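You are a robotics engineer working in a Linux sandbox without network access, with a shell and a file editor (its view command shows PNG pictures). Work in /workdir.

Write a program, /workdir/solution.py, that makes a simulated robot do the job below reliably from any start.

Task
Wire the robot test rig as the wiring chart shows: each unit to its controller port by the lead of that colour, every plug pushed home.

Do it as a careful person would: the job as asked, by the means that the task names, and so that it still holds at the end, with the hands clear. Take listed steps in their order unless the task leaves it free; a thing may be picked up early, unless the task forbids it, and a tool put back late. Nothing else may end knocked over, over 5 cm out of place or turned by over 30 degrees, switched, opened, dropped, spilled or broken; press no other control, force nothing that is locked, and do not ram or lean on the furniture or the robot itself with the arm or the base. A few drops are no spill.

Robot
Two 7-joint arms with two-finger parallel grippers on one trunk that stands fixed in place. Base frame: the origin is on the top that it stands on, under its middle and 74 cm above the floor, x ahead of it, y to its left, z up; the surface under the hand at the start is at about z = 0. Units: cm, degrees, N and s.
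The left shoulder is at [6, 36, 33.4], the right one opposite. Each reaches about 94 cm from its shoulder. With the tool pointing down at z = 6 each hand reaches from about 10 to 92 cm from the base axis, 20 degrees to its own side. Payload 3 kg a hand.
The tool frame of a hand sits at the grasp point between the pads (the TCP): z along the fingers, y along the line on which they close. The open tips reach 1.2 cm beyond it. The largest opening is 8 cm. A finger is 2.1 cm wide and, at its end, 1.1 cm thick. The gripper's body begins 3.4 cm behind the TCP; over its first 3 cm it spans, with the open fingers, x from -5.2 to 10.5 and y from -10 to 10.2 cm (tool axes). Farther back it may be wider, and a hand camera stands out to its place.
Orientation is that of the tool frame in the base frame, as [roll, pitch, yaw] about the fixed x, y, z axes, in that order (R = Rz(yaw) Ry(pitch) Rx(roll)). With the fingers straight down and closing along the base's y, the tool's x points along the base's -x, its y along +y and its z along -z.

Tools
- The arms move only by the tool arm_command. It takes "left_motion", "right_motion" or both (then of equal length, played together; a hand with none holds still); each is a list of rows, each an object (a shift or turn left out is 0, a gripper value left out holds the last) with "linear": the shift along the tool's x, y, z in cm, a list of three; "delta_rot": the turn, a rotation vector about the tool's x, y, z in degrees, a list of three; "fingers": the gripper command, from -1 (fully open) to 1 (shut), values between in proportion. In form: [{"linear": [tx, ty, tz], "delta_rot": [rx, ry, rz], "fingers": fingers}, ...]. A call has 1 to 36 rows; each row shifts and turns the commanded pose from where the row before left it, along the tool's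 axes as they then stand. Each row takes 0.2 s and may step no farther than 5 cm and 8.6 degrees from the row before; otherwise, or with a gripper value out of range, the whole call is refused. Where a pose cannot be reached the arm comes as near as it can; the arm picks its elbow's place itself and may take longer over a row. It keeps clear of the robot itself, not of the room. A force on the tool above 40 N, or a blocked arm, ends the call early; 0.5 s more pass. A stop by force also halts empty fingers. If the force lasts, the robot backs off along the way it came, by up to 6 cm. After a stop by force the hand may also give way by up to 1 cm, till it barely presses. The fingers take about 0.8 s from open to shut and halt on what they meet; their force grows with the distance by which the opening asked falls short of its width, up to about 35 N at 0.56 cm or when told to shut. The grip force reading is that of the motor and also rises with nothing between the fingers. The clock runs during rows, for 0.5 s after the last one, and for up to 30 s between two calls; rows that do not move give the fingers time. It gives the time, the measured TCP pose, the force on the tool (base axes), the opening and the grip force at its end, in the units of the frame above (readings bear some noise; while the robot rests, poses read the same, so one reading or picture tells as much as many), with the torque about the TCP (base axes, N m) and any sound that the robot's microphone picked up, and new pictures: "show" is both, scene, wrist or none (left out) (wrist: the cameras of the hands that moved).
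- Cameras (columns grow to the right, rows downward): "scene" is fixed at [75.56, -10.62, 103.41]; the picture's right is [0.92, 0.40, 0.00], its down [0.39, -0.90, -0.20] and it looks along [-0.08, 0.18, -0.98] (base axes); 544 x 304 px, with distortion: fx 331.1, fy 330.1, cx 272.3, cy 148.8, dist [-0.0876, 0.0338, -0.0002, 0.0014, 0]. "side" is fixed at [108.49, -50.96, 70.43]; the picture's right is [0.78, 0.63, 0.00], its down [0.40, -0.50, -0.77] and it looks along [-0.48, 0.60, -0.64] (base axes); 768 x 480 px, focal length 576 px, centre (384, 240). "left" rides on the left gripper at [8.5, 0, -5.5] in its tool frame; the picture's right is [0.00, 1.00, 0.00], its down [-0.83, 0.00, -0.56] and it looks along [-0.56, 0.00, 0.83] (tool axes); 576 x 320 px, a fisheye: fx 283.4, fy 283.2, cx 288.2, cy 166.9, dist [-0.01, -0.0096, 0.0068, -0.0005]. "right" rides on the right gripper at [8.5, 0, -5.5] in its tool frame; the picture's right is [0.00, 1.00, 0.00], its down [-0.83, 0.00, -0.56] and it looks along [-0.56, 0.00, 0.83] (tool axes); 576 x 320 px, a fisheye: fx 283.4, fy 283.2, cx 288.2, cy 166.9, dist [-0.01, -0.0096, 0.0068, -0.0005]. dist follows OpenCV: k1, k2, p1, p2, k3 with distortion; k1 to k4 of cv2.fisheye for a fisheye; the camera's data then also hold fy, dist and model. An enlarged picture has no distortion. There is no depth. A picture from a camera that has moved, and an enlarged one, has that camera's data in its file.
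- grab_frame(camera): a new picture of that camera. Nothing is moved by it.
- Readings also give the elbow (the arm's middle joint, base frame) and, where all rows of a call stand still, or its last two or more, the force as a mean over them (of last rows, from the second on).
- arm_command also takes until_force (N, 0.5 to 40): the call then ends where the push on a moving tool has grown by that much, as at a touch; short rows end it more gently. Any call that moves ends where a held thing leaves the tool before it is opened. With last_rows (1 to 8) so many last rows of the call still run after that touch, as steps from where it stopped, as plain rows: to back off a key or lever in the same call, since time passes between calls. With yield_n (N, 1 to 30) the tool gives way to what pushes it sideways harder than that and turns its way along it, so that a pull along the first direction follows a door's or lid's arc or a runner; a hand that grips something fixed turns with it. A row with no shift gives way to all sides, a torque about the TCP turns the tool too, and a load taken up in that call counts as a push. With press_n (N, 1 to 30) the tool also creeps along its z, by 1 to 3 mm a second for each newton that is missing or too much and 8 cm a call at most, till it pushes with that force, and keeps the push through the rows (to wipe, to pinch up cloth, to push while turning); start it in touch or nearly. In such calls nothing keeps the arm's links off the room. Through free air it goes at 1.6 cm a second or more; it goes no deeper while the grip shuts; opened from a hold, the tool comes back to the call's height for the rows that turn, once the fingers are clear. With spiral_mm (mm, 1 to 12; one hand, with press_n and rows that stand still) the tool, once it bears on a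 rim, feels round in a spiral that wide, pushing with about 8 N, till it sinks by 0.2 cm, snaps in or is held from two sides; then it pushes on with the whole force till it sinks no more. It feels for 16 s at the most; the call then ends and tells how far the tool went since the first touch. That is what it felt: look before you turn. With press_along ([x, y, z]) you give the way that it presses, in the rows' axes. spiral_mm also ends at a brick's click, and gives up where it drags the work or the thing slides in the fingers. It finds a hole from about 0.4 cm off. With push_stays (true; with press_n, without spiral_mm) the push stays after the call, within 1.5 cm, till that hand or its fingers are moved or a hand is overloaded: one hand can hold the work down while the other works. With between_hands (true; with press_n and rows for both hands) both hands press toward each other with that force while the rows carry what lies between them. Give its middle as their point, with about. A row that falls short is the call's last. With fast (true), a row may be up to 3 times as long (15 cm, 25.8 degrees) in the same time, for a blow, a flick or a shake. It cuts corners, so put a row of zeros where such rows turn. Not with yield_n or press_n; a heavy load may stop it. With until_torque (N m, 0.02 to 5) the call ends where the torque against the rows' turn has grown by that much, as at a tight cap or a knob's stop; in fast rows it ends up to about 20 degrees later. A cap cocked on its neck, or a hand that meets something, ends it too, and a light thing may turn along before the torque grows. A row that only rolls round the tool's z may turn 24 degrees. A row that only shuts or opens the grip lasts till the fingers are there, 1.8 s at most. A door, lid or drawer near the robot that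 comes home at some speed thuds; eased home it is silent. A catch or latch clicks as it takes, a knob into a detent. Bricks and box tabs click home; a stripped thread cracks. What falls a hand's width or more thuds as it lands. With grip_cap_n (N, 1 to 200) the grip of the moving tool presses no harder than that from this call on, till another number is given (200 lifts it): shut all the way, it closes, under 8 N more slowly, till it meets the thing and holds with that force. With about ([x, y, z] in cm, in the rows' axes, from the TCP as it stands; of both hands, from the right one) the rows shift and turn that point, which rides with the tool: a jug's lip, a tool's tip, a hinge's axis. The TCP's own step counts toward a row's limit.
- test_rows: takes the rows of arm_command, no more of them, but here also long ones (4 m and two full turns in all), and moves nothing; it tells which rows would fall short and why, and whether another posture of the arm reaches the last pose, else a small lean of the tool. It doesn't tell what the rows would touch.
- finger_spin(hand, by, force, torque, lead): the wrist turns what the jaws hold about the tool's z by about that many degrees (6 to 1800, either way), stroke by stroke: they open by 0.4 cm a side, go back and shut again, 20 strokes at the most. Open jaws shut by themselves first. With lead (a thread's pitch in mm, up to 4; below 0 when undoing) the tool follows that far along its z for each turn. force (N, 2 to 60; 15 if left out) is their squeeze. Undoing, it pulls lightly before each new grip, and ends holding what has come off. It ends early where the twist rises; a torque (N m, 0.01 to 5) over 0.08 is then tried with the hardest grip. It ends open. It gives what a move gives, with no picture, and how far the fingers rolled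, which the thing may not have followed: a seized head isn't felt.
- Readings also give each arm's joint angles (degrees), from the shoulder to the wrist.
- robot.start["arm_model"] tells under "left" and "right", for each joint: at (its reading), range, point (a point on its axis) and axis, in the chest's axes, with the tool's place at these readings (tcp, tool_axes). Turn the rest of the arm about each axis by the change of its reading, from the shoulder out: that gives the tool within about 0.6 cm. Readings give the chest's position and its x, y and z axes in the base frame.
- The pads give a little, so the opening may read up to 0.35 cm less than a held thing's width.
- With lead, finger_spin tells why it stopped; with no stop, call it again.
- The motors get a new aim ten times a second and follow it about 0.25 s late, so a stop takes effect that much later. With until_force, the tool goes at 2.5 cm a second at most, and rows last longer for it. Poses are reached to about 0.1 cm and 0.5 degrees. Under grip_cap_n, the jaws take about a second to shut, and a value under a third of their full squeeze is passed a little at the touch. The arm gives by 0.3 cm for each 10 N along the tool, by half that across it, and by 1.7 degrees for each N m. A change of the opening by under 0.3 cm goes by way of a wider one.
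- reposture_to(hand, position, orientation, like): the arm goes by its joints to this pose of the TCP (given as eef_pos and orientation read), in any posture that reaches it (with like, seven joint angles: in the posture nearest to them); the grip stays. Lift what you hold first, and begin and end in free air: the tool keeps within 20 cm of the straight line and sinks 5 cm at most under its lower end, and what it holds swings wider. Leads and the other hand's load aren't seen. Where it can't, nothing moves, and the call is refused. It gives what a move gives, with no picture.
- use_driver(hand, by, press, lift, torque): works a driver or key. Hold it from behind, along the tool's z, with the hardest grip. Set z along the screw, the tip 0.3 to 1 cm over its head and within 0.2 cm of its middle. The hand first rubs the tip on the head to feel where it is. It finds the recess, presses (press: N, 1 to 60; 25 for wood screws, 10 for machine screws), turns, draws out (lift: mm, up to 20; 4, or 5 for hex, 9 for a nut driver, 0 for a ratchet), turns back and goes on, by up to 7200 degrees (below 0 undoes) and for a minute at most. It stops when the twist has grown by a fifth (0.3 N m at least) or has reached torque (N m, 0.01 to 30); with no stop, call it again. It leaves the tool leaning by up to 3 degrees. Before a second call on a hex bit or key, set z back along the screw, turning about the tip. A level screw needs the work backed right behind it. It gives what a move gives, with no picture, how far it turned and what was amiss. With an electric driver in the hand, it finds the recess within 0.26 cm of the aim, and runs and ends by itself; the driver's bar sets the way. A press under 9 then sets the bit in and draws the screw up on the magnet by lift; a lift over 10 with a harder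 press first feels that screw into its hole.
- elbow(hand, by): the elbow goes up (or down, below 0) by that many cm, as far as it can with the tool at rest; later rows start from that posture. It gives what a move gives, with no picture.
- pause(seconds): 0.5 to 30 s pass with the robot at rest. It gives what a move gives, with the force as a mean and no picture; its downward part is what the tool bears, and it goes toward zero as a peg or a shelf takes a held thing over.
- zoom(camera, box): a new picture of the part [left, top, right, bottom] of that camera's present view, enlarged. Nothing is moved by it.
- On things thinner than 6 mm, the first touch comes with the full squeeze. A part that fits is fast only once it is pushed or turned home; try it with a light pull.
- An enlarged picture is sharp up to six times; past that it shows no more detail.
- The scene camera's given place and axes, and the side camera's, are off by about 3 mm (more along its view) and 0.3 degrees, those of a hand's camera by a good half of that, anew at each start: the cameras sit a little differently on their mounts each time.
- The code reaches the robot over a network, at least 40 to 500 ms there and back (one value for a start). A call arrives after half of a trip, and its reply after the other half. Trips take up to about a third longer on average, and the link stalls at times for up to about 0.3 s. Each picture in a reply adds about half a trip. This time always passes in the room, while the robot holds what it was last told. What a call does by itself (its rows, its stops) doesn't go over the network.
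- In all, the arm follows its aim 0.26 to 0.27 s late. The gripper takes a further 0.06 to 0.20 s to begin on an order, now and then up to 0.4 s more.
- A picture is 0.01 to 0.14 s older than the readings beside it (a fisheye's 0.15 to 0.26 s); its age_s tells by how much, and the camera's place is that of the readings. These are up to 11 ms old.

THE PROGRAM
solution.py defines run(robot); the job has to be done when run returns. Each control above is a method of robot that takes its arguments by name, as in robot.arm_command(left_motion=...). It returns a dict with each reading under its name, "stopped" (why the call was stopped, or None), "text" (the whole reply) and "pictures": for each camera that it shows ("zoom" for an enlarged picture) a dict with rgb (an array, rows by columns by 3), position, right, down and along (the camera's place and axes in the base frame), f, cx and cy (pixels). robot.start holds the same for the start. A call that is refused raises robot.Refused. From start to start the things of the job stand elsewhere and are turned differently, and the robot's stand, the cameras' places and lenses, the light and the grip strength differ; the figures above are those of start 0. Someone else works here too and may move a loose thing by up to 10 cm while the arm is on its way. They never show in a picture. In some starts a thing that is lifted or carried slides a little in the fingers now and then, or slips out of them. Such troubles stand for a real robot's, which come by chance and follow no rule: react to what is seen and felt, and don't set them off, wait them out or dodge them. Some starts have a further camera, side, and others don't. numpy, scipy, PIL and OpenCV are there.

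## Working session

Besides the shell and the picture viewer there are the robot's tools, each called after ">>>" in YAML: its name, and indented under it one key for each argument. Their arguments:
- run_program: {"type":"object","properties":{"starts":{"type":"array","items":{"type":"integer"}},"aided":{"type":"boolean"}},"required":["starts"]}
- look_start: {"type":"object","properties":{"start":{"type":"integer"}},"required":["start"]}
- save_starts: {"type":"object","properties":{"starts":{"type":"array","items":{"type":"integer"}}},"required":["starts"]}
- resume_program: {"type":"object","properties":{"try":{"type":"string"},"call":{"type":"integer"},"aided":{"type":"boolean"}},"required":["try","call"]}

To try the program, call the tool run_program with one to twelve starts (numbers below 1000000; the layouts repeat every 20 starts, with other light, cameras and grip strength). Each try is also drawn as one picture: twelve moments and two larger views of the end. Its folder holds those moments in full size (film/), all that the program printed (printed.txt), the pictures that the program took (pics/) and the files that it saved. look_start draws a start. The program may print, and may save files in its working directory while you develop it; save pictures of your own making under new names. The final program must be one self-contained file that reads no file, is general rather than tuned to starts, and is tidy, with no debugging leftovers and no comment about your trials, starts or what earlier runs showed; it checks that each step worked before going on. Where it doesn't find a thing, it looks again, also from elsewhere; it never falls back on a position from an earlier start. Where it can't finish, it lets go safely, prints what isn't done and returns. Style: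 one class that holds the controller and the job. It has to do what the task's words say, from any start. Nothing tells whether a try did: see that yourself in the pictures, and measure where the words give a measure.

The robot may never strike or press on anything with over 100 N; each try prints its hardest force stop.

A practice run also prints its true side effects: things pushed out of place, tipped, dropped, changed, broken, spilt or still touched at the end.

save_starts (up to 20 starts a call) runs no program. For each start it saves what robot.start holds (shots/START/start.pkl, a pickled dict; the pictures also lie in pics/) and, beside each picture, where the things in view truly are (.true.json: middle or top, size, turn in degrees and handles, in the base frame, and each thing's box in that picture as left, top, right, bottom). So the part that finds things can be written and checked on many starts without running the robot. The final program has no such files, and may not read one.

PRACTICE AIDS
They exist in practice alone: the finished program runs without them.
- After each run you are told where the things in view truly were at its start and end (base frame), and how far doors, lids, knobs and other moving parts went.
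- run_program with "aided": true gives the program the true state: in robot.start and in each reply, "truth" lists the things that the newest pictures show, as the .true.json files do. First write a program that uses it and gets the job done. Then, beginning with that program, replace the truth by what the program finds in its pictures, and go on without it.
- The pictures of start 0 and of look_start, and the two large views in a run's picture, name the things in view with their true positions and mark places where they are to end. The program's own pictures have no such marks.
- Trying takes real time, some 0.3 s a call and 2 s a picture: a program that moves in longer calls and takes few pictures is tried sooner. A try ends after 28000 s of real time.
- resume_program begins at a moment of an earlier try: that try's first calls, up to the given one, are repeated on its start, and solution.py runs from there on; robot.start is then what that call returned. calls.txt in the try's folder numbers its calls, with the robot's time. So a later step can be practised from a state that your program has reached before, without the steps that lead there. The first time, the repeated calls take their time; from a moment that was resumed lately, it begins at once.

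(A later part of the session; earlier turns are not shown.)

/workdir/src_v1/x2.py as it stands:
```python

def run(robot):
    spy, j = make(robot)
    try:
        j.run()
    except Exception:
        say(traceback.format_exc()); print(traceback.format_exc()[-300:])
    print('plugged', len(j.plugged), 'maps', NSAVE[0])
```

View /workdir/tmp/m.jpg

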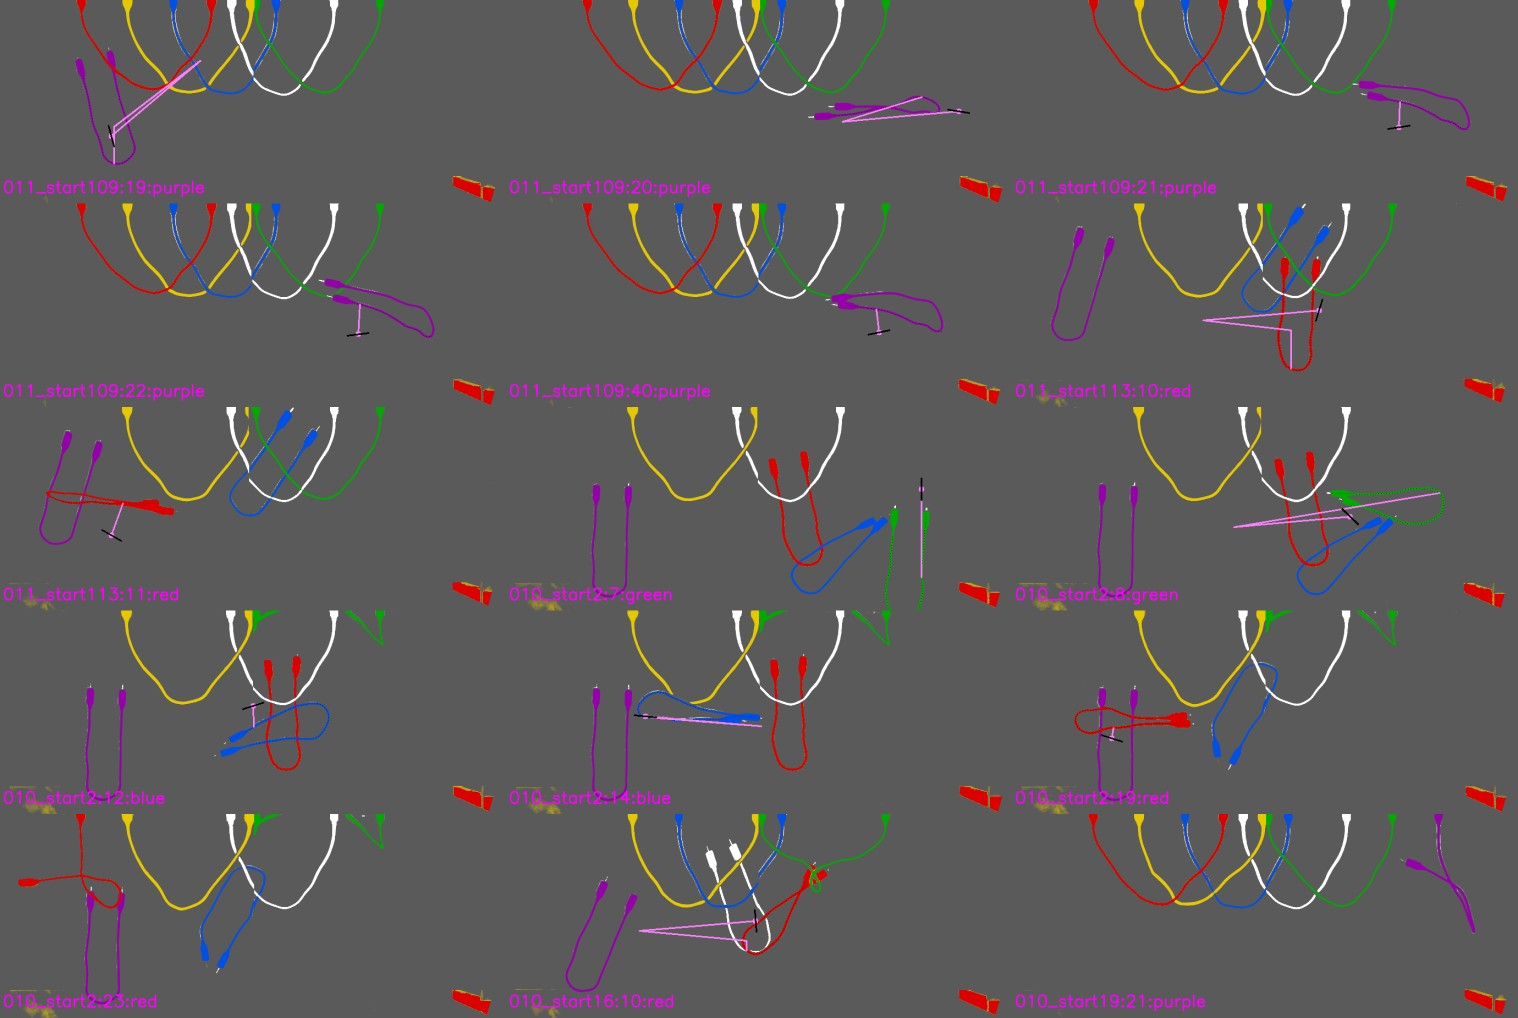

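```bash
cd /workdir && wc -l src/*.py && cat src/00_head.py src/10_motion.py
```

```text
   63 src/00_head.py
  149 src/10_motion.py
   53 src/20_camera.py
  144 src/30_rig.py
  172 src/40_leads.py
  233 src/50_handle.py
  171 src/55_lay.py
  134 src/60_job.py
   56 src/dev.py
   24 src/x1.py
    8 src/x2.py
 1207 total
"""Wires the robot test rig: reads the chart, then plugs each lead into its unit and its port.

Places are in the rig's frame, in cm: the origin lies on the table under the middle of the
controller's front, x points out of the sockets, y along the row and z up. A hand's pose is
[x, y, z, heading, tilt]. The heading is the bearing of the camera's side of the hand, and a
positive tilt leans the hand toward that side. A plug is held with its cable under the camera,
so its heading is the bearing of its cable, and its place is the front of its body.
"""
import cv2
import numpy as np
from scipy.ndimage import distance_transform_edt, map_coordinates, maximum_filter
from scipy.optimize import least_squares, minimize
from scipy.spatial.transform import Rotation

HANDS = ("left", "right")
SIDE = {"left": 1, "right": -1}
UP = np.array([0.0, 0.0, 1.0])
RISE = np.array([0.0, 0.0, 1.0, 0.0, 0.0])

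# The arms. HULL holds points on the underside of the gripper's body and camera, in tool axes.
SHOULDER = {"left": np.array([6.0, 36.0, 33.4]), "right": np.array([6.0, -36.0, 33.4])}
HULL = np.array([(x, y, -3.4) for x in (-3.2, 0, 3.2) for y in np.linspace(-10.2, 10.2, 15)]
                + [(x, y, z) for x, z in ((-5.2, -3.4), (7.0, -4.8), (9.6, -4.8), (10.5, -6.0))
                   for y in np.linspace(-3, 3, 5)])
FINGER_CORNER = np.array([-1.05, 0.0, 1.2])
GRIP_Z = 1.29
GRIP_ALONG = 1.75
CARRY_Z = 7.0
PLUG_OPENING = 2.3
PLUG_WIDTHS = (0.9, 1.4)
CABLE_OPENING = 1.6
CABLE_WIDTHS = (0.1, 0.5)

# The rig and its chart.
SOCKET_NAMES = ("battery", "left drive", "sonar", "port 1", "port 2", "port 3", "port 4",
                "port 5", "port 6", "line sensor", "right drive", "servo")
SOCKET_Y = np.array([-30.6, -22.8, -15.0, -8.5, -5.1, -1.7, 1.7, 5.1, 8.5, 15.0, 22.8, 30.6])
PORTS = range(3, 9)
SOCKET_Z = 2.8
WHEEL = np.array([-2.9, 22.8, 7.05])
CHART_DOTS = np.array([-18.3, -13.7, -9.1, -5.27, -3.16, -1.05, 1.05, 3.16, 5.27, 9.1, 13.7, 18.3])
CHART_DOT_Z = 17.8
CHART_SLOPE = np.array([-0.5, 0.0, 0.866])

# The leads. HUES gives each colour as (log blue/red, log green/red), relative to the table's.
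HUES = {"red": (-0.8, -0.92), "yellow": (-0.8, 0.03), "green": (0.53, 0.92),
        "blue": (1.3, 0.5), "purple": (0.7, -0.3), "white": (0.35, 0.13)}
COLOURS = tuple(HUES)
PIN = {"red": 1.0, "yellow": 1.0, "green": 1.0, "blue": 1.4, "purple": 1.4, "white": 1.4}
PLUG_RADIUS = 0.65
PLUG_LENGTH = 3.6
CABLE_LENGTH = 34.0
LEAD_LENGTH = CABLE_LENGTH + 2 * PLUG_LENGTH
LEG = 19.3
BEND_RADIUS = 2.9
BEND = int(LEAD_LENGTH)

# The map of the table in front of the rig.
TABLE_EDGE = 31.7
CELL = 0.1
MAP_CORNER = np.array([0.0, -52.0])
MAP_SHAPE = (400, 1040)


class Trouble(Exception):
    """A step did not go as planned; the job looks again and goes on."""


class RigWiring:
    """The controller of both arms and the wiring job."""

    def __init__(self, robot):
        self.robot = robot
        self.reading = robot.start
        self.origin = np.zeros(3)
        self.axes = np.eye(3)
        self.mount = {hand: np.zeros(6) for hand in HANDS}
        self.aim = {hand: self.measured_frame(hand) for hand in HANDS}
        self.wiring = {}
        self.plugged = set()
        self.rounds = dict.fromkeys(COLOURS, 0)
        self.chance = np.random.default_rng(0)

    # ------------------------------------------------------------------ poses and motion

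    @staticmethod
    def bearing(degrees):
        return np.array([np.cos(np.radians(degrees)), np.sin(np.radians(degrees)), 0.0])

    @staticmethod
    def tool_axes(pose):
        return Rotation.from_euler("ZYX", [pose[3], pose[4], 180], degrees=True).as_matrix()

    @staticmethod
    def wrap(degrees):
        return (degrees + 180) % 360 - 180

    def unwrap(self, hand, heading):
        """The heading on the turn that this hand's wrist can make."""
        middle = 70 * SIDE[hand]
        return self.wrap(heading - middle) + middle

    def measured_frame(self, hand):
        turn = Rotation.from_euler("xyz", self.reading[hand + "_orientation"], degrees=True)
        return np.array(self.reading[hand + "_eef_pos"], float), turn.as_matrix()

    def to_rig(self, frame):
        return self.axes.T @ (frame[0] - self.origin), self.axes.T @ frame[1]

    def pose(self, hand):
        """The pose that the hand is commanded to hold."""
        position, axes = self.to_rig(self.aim[hand])
        heading, tilt, _ = Rotation.from_matrix(axes).as_euler("ZYX", degrees=True)
        return np.array([*position, self.unwrap(hand, heading), tilt])

    def rows(self, hand, poses):
        position, axes = self.aim[hand]
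        rows = []
        for pose in poses:
            there, turned = self.origin + self.axes @ pose[:3], self.axes @ self.tool_axes(pose)
            turn = Rotation.from_matrix(axes.T @ turned).as_rotvec(degrees=True)
            rows.append({"linear": (axes.T @ (there - position)).tolist(), "delta_rot": turn.tolist()})
            position, axes = there, turned
        return rows

    def path(self, hand, way, step):
        """Poses through the waypoints of way, each no farther than a row may go."""
        here, poses = self.pose(hand), []
        for there in np.atleast_2d(np.array(way, float)):
            shift = there - here
            count = int(np.ceil(max(np.linalg.norm(shift[:3]) / step, np.linalg.norm(shift[3:]) / 7.5, 0.1)))
            poses += [here + shift * (i + 1) / count for i in range(count)]
            here = there
        return poses

    def move(self, ways, step=4.0, opening=None, settle=1, touch=False, **options):
        """Leads each hand of ways through its waypoints; opening (cm) is set at the outset.

        With touch, the move may end early by force, and tells whether it did.
        """
        paths = {hand: self.path(hand, way, step) for hand, way in ways.items()}
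        count = max(map(len, paths.values())) + settle
        for first in range(0, count, 36):
            motion = {}
            for hand, poses in paths.items():
                part = [poses[min(i, len(poses) - 1)] for i in range(first, min(first + 36, count))]
                motion[hand + "_motion"] = self.rows(hand, part)
                if opening is not None:
                    motion[hand + "_motion"][0]["fingers"] = 1 - opening / 4
                self.aim[hand] = (self.origin + self.axes @ part[-1][:3], self.axes @ self.tool_axes(part[-1]))
            self.reading = self.robot.arm_command(**motion, **options)
            miss = max(np.linalg.norm(self.measured_frame(hand)[0] - self.aim[hand][0]) for hand in ways)
            for hand in ways:
                self.follow(hand, bool(self.reading["stopped"]) or "press_n" in options)
            if self.reading["stopped"]:
                if touch:
                    return True
                raise Trouble(self.reading["stopped"])
            if miss > 2 and "press_n" not in options:
                raise Trouble("the arm fell short")
        return False

    def follow(self, hand, fully):
        """Keeps the record of the commanded pose in step with the readings."""
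        (position, axes), (there, turned) = self.aim[hand], self.measured_frame(hand)
        turn = Rotation.from_matrix(turned @ axes.T).as_rotvec()
        if self.force(hand) > 4 and not fully:
            return
        if fully or np.linalg.norm(there - position) > 0.35 or np.linalg.norm(turn) > 0.015:
            self.aim[hand] = (there, turned)
        else:
            self.aim[hand] = (position + 0.25 * (there - position), Rotation.from_rotvec(0.25 * turn).as_matrix() @ axes)

    def force(self, hand):
        return np.linalg.norm(self.reading[hand + "_force"])

    def here(self, hand):
        """The measured place and axes of the hand."""
        return self.to_rig(self.measured_frame(hand))

    def settle_at(self, hand, pose, **options):
        """Goes to a pose and takes out most of the error with which the arm arrives."""
        self.move({hand: pose}, settle=2, **options)
        for _ in range(2):
            miss = pose[:3] - self.here(hand)[0]
            if np.linalg.norm(miss) < 0.12:
                return
            self.move({hand: self.pose(hand) + [*miss, 0, 0]}, settle=2)

    def heights(self, points):
        """How high the rig, its plugs and the chart may stand at these points."""
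        x, y = points[..., 0], points[..., 1]
        height = np.where((x < 0.5) & (abs(y) < 35.5), 5.9, 0.0)
        height = np.where((x < -0.8) & (abs(y) > 10.5) & (abs(y) < 35.5), 8.0, height)
        for socket in self.plugged:
            height = np.maximum(height, 3.5 * ((x < 4.5) & (abs(y - SOCKET_Y[socket]) < 1.2)))
        return np.maximum(height, np.minimum(1.73 * (-6 - x), 28) * (abs(y) < 30))

    def fits(self, hand, poses):
        """Whether the arm reaches each pose with room to spare, and the hand stays off the rig."""
        poses = np.atleast_2d(poses)
        axes = Rotation.from_euler("ZYX", np.column_stack([poses[:, 3:], np.full(len(poses), 180)]),
                                   degrees=True).as_matrix()
        hull = poses[:, None, :3] + HULL @ axes.transpose(0, 2, 1)
        clear = (hull[..., 2] > self.heights(hull) + 0.3).all(1)
        fingers = axes[:, :, 2] @ self.axes.T
        arm = self.origin + poses[:, :3] @ self.axes.T - 20.7 * fingers - SHOULDER[hand]
        along = (arm * fingers).sum(1)
        stretch = np.hypot(np.sqrt((arm ** 2).sum(1) - along ** 2) - 8.8, along)
        twist = SIDE[hand] * (poses[:, 3] - 1.3 * np.degrees(np.arctan2(arm[:, 1], arm[:, 0])))
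        return clear & (stretch < 69) & (twist > -27) & (twist < 280)
```

```bash
cd /workdir && cat src/55_lay.py src/60_job.py && cat dev.py x2.py build.sh
```

```text
    # ------------------------------------------------------------------ laying a lead out
    # A plan is its cost, about the centimetres by which it falls short of the ideal, and the
    # arguments for lay. Without a plan the cost is infinite.

    @staticmethod
    def room(layer):
        """How far each place on the map is from anything in a layer."""
        return distance_transform_edt(layer < 0.5) * CELL

    def space(self, room, plugs):
        return self.at(room, self.around(plugs, [0.7, 2.7], [0])).min(-1)

    def bend(self, cable):
        """Where a loose lead's bend lies, also if its course is not seen that far."""
        if len(cable) > BEND:
            return cable[BEND, :2]
        return self.around(cable[0], [LEG], [0])[0]

    @staticmethod
    def strain(bends, socket):
        """How far a lead's bend has to move when one plug goes to this socket."""
        return abs(np.linalg.norm(bends[..., :2] - [0, SOCKET_Y[socket]], axis=-1) - LEG)

    def grips(self, layers, colour, cable, indices, costs):
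        """For each hand and way round, the best of these places on a course: (cost, hand, index, pose)."""
        costs, indices = costs[indices < len(cable)], indices[indices < len(cable)]
        if not len(indices):
            return
        places = cable[indices]
        crowd = self.clutter(layers, places, 0, 0.55, CABLE_OPENING)
        crowd += 0.3 * (self.at(layers[colour], self.around(places, [-0.8, -0.4, 0, 0.4, 0.8], [0])) < 0.4).sum(-1)
        crowd[indices < 8] = 0 if self.is_clear(layers, colour, cable[0]) else 5
        costs = costs + 40 * crowd + 20 * np.maximum(places[:, 0] - TABLE_EDGE + 0.5, 0) + self.chance.uniform(0, 0.5, len(costs))
        for hand in HANDS:
            for flip in (0, 180):
                poses = self.grip_poses(hand, places + [0, 0, flip], 0, 0)
                total = np.where(self.fits(hand, poses), costs + 0.005 * abs(poses[:, 3]), np.inf)
                if total.min() < np.inf:
                    yield total.min(), hand, indices[total.argmin()], poses[total.argmin()]

    def laying_way(self, start, end, heading, hanging, trailing):
        """Waypoints that lift a lead by what hangs, then draw what trails out along heading to end."""
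        ahead = np.r_[self.bearing(heading), 0, 0]
        behind = end - 1.1 * trailing * ahead
        lifted = start + (hanging + 3) * RISE
        lifted[0] -= np.clip(start[0] - 23, 0, hanging / 2)
        return np.array([start + 3 * RISE, lifted, behind + (hanging + 3) * RISE, behind + (trailing + 2) * RISE,
                         behind + 0.62 * trailing * (ahead + RISE) + 2 * RISE, end + 2 * RISE, end + 0.9 * RISE])

    def lay(self, hand, colour, cable, index, way):
        """Grips a lead at a place on its course, takes it through the waypoints and lets go."""
        pose = way[0] - 3 * RISE
        layers = self.look_closely(hand, pose[[0, 1, 3]])
        if index < 8:
            plug = self.refind_plug(layers, colour, cable[0])
            pose[:2] = self.around(plug, [index / 2], [0])[0]
            pose[3] += self.wrap(plug[2] - cable[0, 2])
            self.grip(hand, pose, PLUG_OPENING, PLUG_WIDTHS)
        else:
            pose[:2] = self.refind_cable(layers, colour, cable[index])[:2]
            self.grip(hand, pose, CABLE_OPENING, CABLE_WIDTHS)
        self.carry(hand, way[:-1])
        self.move({hand: way[-1]}, step=0.5, touch=True, until_force=4)
        self.let_go(hand)

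    def plan_layout(self, layers, colour, cable):
        """Plans to lift a loose lead by its bend and to lay it along the rig.

        The bend is to lie before one socket, and both plugs free on the table before the other:
        then one plug can be put in while the second stays where it is.
        """
        room = self.room(self.foreign(layers, colour))
        goals, costs = [], []
        for side, (first, second) in ((-1, self.wiring[colour]), (1, self.wiring[colour][::-1])):
            bends = np.stack(np.meshgrid(np.arange(17, 27, 1.5), np.arange(-36, 36.1, 1.5),
                                         side * np.arange(50, 96, 15.0)), -1).reshape(-1, 3)
            bends[:, :2] += self.chance.uniform(-0.7, 0.7, 2)
            cost = self.strain(bends, first) + np.maximum(3 - self.at(room, bends), 0)
            for socket, across in ((first, side * BEND_RADIUS), (second, -side * BEND_RADIUS)):
                plugs = np.column_stack([self.around(bends, [-LEG], [across])[:, 0], bends[:, 2]])
                cost += (15 * ~self.insertable(plugs, socket) + 3 * np.maximum(4.5 - self.space(room, plugs), 0)
                         + 0.4 * np.maximum(16 - plugs[:, 0], 0) + 5 * np.maximum(plugs[:, 0] - 25, 0)
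                         + 0.6 * np.maximum(np.hypot(plugs[:, 0], plugs[:, 1] - SOCKET_Y[first]) - 29, 0))
            goals.append(bends)
            costs.append(cost)
        goals, costs = np.concatenate(goals), np.concatenate(costs)
        offsets = np.arange(-6, 7)
        best = (np.inf, None)
        for cost, hand, index, start in self.grips(layers, colour, cable, BEND + offsets, 0.12 * offsets ** 2):
            tails = (cable[0, :2] + cable[-1, :2]) / 2 if len(cable) > 64 else cable[0, :2]
            axis = np.degrees(np.arctan2(*(cable[index, :2] - tails)[::-1]))
            ends = self.grip_poses(hand, goals + [0, 0, start[3] - axis], 0, 0)
            behind = np.column_stack([self.around(goals, [-1.1 * LEG], [0])[:, 0], ends[:, 2:] + [LEG + 3, 0, 0]])
            total = np.where(self.fits(hand, ends) & self.fits(hand, behind), cost + costs, np.inf)
            if cost < 14 and total.min() < best[0]:
                way = self.laying_way(start, ends[total.argmin()], goals[total.argmin(), 2], LEG + 0.5, LEG)
                best = (total.min(), (hand, colour, cable, index, way))
        return best

    def plan_move(self, layers, colour, cable, goals, costs, grip_cost, lift):
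        """Plans to grip a lead near one plug and to take that plug to the best of the goals.

        grip_cost is the cost for each centimetre between the plug and the grip. With lift, the
        plug is carried; without, it slides over the table.
        """
        indices = np.r_[3, 10:36]
        turns = self.wrap(goals[:, 2] - cable[0, 2])
        best = (np.inf, None)
        for cost, hand, index, start in self.grips(layers, colour, cable, indices, grip_cost * indices / 2):
            offset = complex(*(cable[index, :2] - cable[0, :2])) * np.exp(1j * np.radians(turns))
            ends = np.tile(start, (len(goals), 1))
            ends[:, :2] = goals[:, :2] + np.column_stack([offset.real, offset.imag])
            ends[:, 3] += turns
            total = np.where(self.fits(hand, ends) & (ends[:, 0] < TABLE_EDGE - 2), cost + costs, np.inf)
            if total.min() < best[0]:
                hanging = min(index / 2 + 1, 10) if lift else 1.5
                way = self.laying_way(start, ends[total.argmin()], goals[total.argmin(), 2], hanging, max(hanging - 2, 0))
                best = (total.min(), (hand, colour, cable, index, way))
        return best

    def plan_pull(self, layers, colour, cable):
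        """Plans to slide a loose lead to where its bend lies free and within reach."""
        shifts = np.stack(np.meshgrid(np.arange(-16, 11, 1.0), np.arange(-12, 13, 2.0), [0.0]), -1).reshape(-1, 3)
        goals, bends = cable[0] + shifts, self.bend(cable) + shifts[:, :2]
        travel = np.linalg.norm(shifts, axis=1)
        costs = (0.2 * travel + 3 * np.maximum(5 - travel, 0) + 2 * np.maximum(bends[:, 0] - 22, 0) + np.maximum(17 - bends[:, 0], 0)
                 + 2 * np.maximum(3 - self.at(self.room(self.foreign(layers, colour)), bends), 0)
                 + 10 * np.maximum(3 - goals[:, 0], 0) + 10 * np.maximum(goals[:, 0] - 27, 0) + np.maximum(abs(bends[:, 1]) - 36, 0))
        return self.plan_move(layers, colour, cable, goals, costs, -0.5, False)

    def plug_costs(self, layers, colour, cable, goals, socket):
        """How ill a plug would lie at each of the goals for being taken to its socket."""
        cells = np.round((cable[:30, 1::-1] - MAP_CORNER[::-1]) / CELL).astype(np.int32)
        rest = cv2.polylines(layers[colour].copy(), [cells], False, 0.0, 15)
        space = self.space(self.room(np.maximum(self.foreign(layers, colour), rest)), goals)
        travel = np.linalg.norm(goals[:, :2] - cable[0, :2], axis=1)
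        return (8 * np.maximum(3.8 - space, 0) + np.maximum(6.5 - space, 0) + 40 * ~self.insertable(goals, socket)
                + 0.2 * travel + 2 * np.maximum(3 - travel, 0) + 0.4 * np.maximum(15 - goals[:, 0], 0)
                + 10 * np.maximum(goals[:, 0] - 27, 0))

    def plan_swing(self, layers, colour, cable, socket):
        """Plans to swing one leg of a loose lead about the bend, away from the other leg."""
        turns = np.arange(-6, 50, 2.0) * (1 if socket == self.wiring[colour][0] else -1)
        bend = self.bend(cable)
        legs = complex(*(cable[0, :2] - bend)) * np.exp(1j * np.radians(turns))
        goals = np.column_stack([bend[0] + legs.real, bend[1] + legs.imag, cable[0, 2] + turns])
        return self.plan_move(layers, colour, cable, goals, self.plug_costs(layers, colour, cable, goals, socket), 0.3, False)

    def plan_shift(self, layers, colour, cable, socket, anchor):
        """Plans to lay a lead's loose plug free and within reach, while the other stays seated at anchor."""
        goals = np.stack(np.meshgrid(np.arange(6, 26.1, 1.0), np.arange(-40, 40.1, 1.0), [-20.0, 0.0, 20.0]), -1).reshape(-1, 3)
        goals[:, :2] += self.chance.uniform(-0.5, 0.5, 2)
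        goals = goals[abs(np.linalg.norm(goals[:, :2] - anchor, axis=1) - 21) < 11]
        costs = 0.1 * abs(goals[:, 2]) + 0.4 * abs(goals[:, 1] - SOCKET_Y[socket])
        # Left alone, the lead lies as two straight legs that meet away from the rig.
        toward = anchor - goals[:, :2]
        spread = np.arccos(np.linalg.norm(toward, axis=1) / (2 * LEG)) * (1 if socket == self.wiring[colour][1] else -1)
        goals[:, 2] += np.degrees(np.arctan2(toward[:, 1], toward[:, 0]) + spread)
        cost, plan = self.plan_move(layers, colour, cable, goals, costs + self.plug_costs(layers, colour, cable, goals, socket), 1.2, True)
        if plan:
            index, way = plan[3:]
            self.keep_slack(way[1:], np.array([PLUG_LENGTH, anchor[1], SOCKET_Z]), CABLE_LENGTH - index / 2 - 0.5)
        return cost, plan

    @staticmethod
    def keep_slack(way, anchor, length):
        """Draws waypoints toward an anchor where they are farther from it than length."""
        offsets = way[:, :2] - anchor[:2]
        allowed = np.sqrt(length ** 2 - (way[:, 2] - anchor[2]) ** 2)
        way[:, :2] = anchor[:2] + offsets * np.minimum(allowed / np.linalg.norm(offsets, axis=1), 1)[:, None]

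    # ------------------------------------------------------------------ the job

    def open_sockets(self, colour):
        return [socket for socket in self.wiring[colour] if socket not in self.plugged]

    def courses(self, layers, colour):
        """A lead's course from each of its loose plugs that is in sight."""
        plugs = self.find_plugs(layers, colour)[:len(self.open_sockets(colour))]
        return [self.trace(layers, colour, plug) for plug in plugs]

    def crossings(self, layers, colour, cable):
        """Roughly how often other loose leads lie over a lead."""
        above = [layers[other] for other in COLOURS if other != colour and self.open_sockets(other)]
        points = self.around(cable[2:], np.arange(0, 0.5, CELL), [0])
        hidden = self.at(np.max(above + [0 * layers[colour]], 0), points) - self.at(layers[colour], points)
        return np.clip(2 * hidden, 0, 1).sum() * CELL / 0.4

    def next_lead(self, layers, colours):
        """The lead that lies on top and can best be laid out."""
        def cost(colour):
            cables = self.courses(layers, colour)
            if not cables:
                return 60 + 3 * self.rounds[colour]
            cable = max(cables, key=len)
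            laying = self.plan_layout(layers, colour, cable)[0] if len(self.open_sockets(colour)) == 2 else -10
            say("cost", colour, round(min(laying, 999), 1), round(self.crossings(layers, colour, cable), 1))
            return min(laying, 30) + 12 * min(self.crossings(layers, colour, cable), 2) + 3 * self.rounds[colour]
        return min(colours, key=cost)

    def ends(self, colour, cables):
        """The two courses of a loose lead with their sockets, in the order in which they go in.

        The ends keep their sides, so that the lead is not twisted, and the plug on the side to
        which the bend points goes first.
        """
        ends = list(zip(sorted(cables, key=lambda cable: cable[0, 2] - cable[-1, 2]), self.wiring[colour]))
        return ends[::-1] if sum(self.bearing(cable[0, 2])[1] for cable in cables) > 0 else ends

    def is_laid_out(self, colour, ends):
        """Whether a loose lead lies fit for its first plug to go in; the less is asked the longer it takes."""
        (first, socket), (second, other) = ends
        possible = (self.inserter(first[0], socket) and abs(self.wrap(first[0, 2])) < 135
                    and self.strain(self.bend(first), socket) < 2 + 2 * self.rounds[colour])
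        orderly = self.inserter(second[0], other) and abs(self.wrap(first[0, 2] - second[0, 2])) < 70
        return possible and (orderly or self.rounds[colour] > 5)

    def begin_lead(self, layers, colour):
        """Puts in the first plug of a loose lead; gives a plan instead where it has to be moved first."""
        cables = self.courses(layers, colour)
        ends = self.ends(colour, cables)
        say("==", colour, *[c[0] for c, _ in ends]); save(self, layers, *cables[:1])
        if len(ends) == 2 and self.is_laid_out(colour, ends):
            crowded = [(cable, socket) for cable, socket in ends if not self.is_clear(layers, colour, cable[0])]
            first, socket = ends[0]
            if self.is_clear(layers, colour, first[0]) and self.plug_in(colour, first[0], socket):
                return None
            cost, plan = min((self.plan_swing(layers, colour, *end) for end in crowded or ends), key=lambda plan: plan[0])
            say("note SHIFT swing", round(cost, 1))
            if cost < 16 and self.rounds[colour] % 4:
                return plan
        cables = cables or [self.stretch(layers, colour, np.zeros(2))]
        cost, plan = self.plan_layout(layers, colour, max(cables, key=len))
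        say("note SHIFT layout", round(min(cost, 999), 1))
        if not plan:
            cost, plan = min((self.plan_pull(layers, colour, cable) for cable in cables), key=lambda plan: plan[0])
            say("note SHIFT pull", round(min(cost, 999), 1))
        if not plan:
            raise Trouble(f"the {colour} lead cannot be gripped")
        return plan

    def finish_lead(self, layers, colour, socket):
        """Puts in the second plug of a lead; gives a plan instead where it has to be moved first."""
        cables = self.courses(layers, colour)
        say("==", colour, "second", socket, *[c[0] for c in cables]); save(self, layers, *cables)
        if cables and self.is_clear(layers, colour, cables[0][0]) and self.plug_in(colour, cables[0][0], socket):
            return None
        if not cables and self.confirm(colour, socket):
            return None
        anchor = np.array([0, SOCKET_Y[sum(self.wiring[colour]) - socket]])
        cost, plan = self.plan_shift(layers, colour, cables[0] if cables else self.stretch(layers, colour, anchor), socket, anchor)
        say("note SHIFT", round(min(cost, 999), 1))
        if not plan:
            raise Trouble(f"the {colour} lead cannot be gripped")
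        return plan

    def confirm(self, colour, socket):
        """Looks whether a plug is in its socket, and pushes it home if it stands out."""
        self.plugged.discard(socket)
        gap = self.gap(colour, socket)
        if gap is None:
            return False
        if gap > 0.35:
            self.reseat(colour, socket, gap)
        self.plugged.add(socket)
        return True

    def all_home(self):
        """Looks at every plug once more."""
        colours = {socket: colour for colour, sockets in self.wiring.items() for socket in sockets}
        return all([self.confirm(colours[socket], socket) for socket in sorted(colours)])

    def wire(self):
        """Works through the leads, looking anew before each step; tells whether all plugs are home."""
        colour, setbacks = None, 0
        for _ in range(40):
            colours = [name for name in COLOURS if self.open_sockets(name)]
            try:
                if not colours:
                    save(self, self.survey())
                    if self.all_home():
                        return True
                    continue
                layers = self.survey(setbacks)
                if colour not in colours or self.rounds[colour] % 7 == 0:
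                    colour = self.next_lead(layers, colours)
                self.rounds[colour] += 1
                sockets = self.open_sockets(colour)
                plan = self.begin_lead(layers, colour) if len(sockets) == 2 else self.finish_lead(layers, colour, sockets[0])
                if plan:
                    say("note SHIFT", plan[0], plan[3] / 2, plan[4][-1][[0, 1, 3]]); NSAVE[0] -= 1; save(self, layers, plan[2], plan[4])
                    self.lay(*plan)
                setbacks = 0
            except (Trouble, self.robot.Refused) as trouble:
                say("TROUBLE", trouble)
                setbacks += 1
                self.recover()
        return False

    def run(self):
        self.find_rig()
        self.read_chart()
        self.wire()
        self.move({hand: self.rest(hand) for hand in HANDS})
#!/bin/bash
# ./build.sh [devfile...]
cd /workdir
cat src/[0-9]*.py > solution.py
for f in "$@"; do cat src/$f >> solution.py; done
python3 -m py_compile solution.py && wc -l solution.pycat: dev.py: No such file or directory
cat: x2.py: No such file or directory
```

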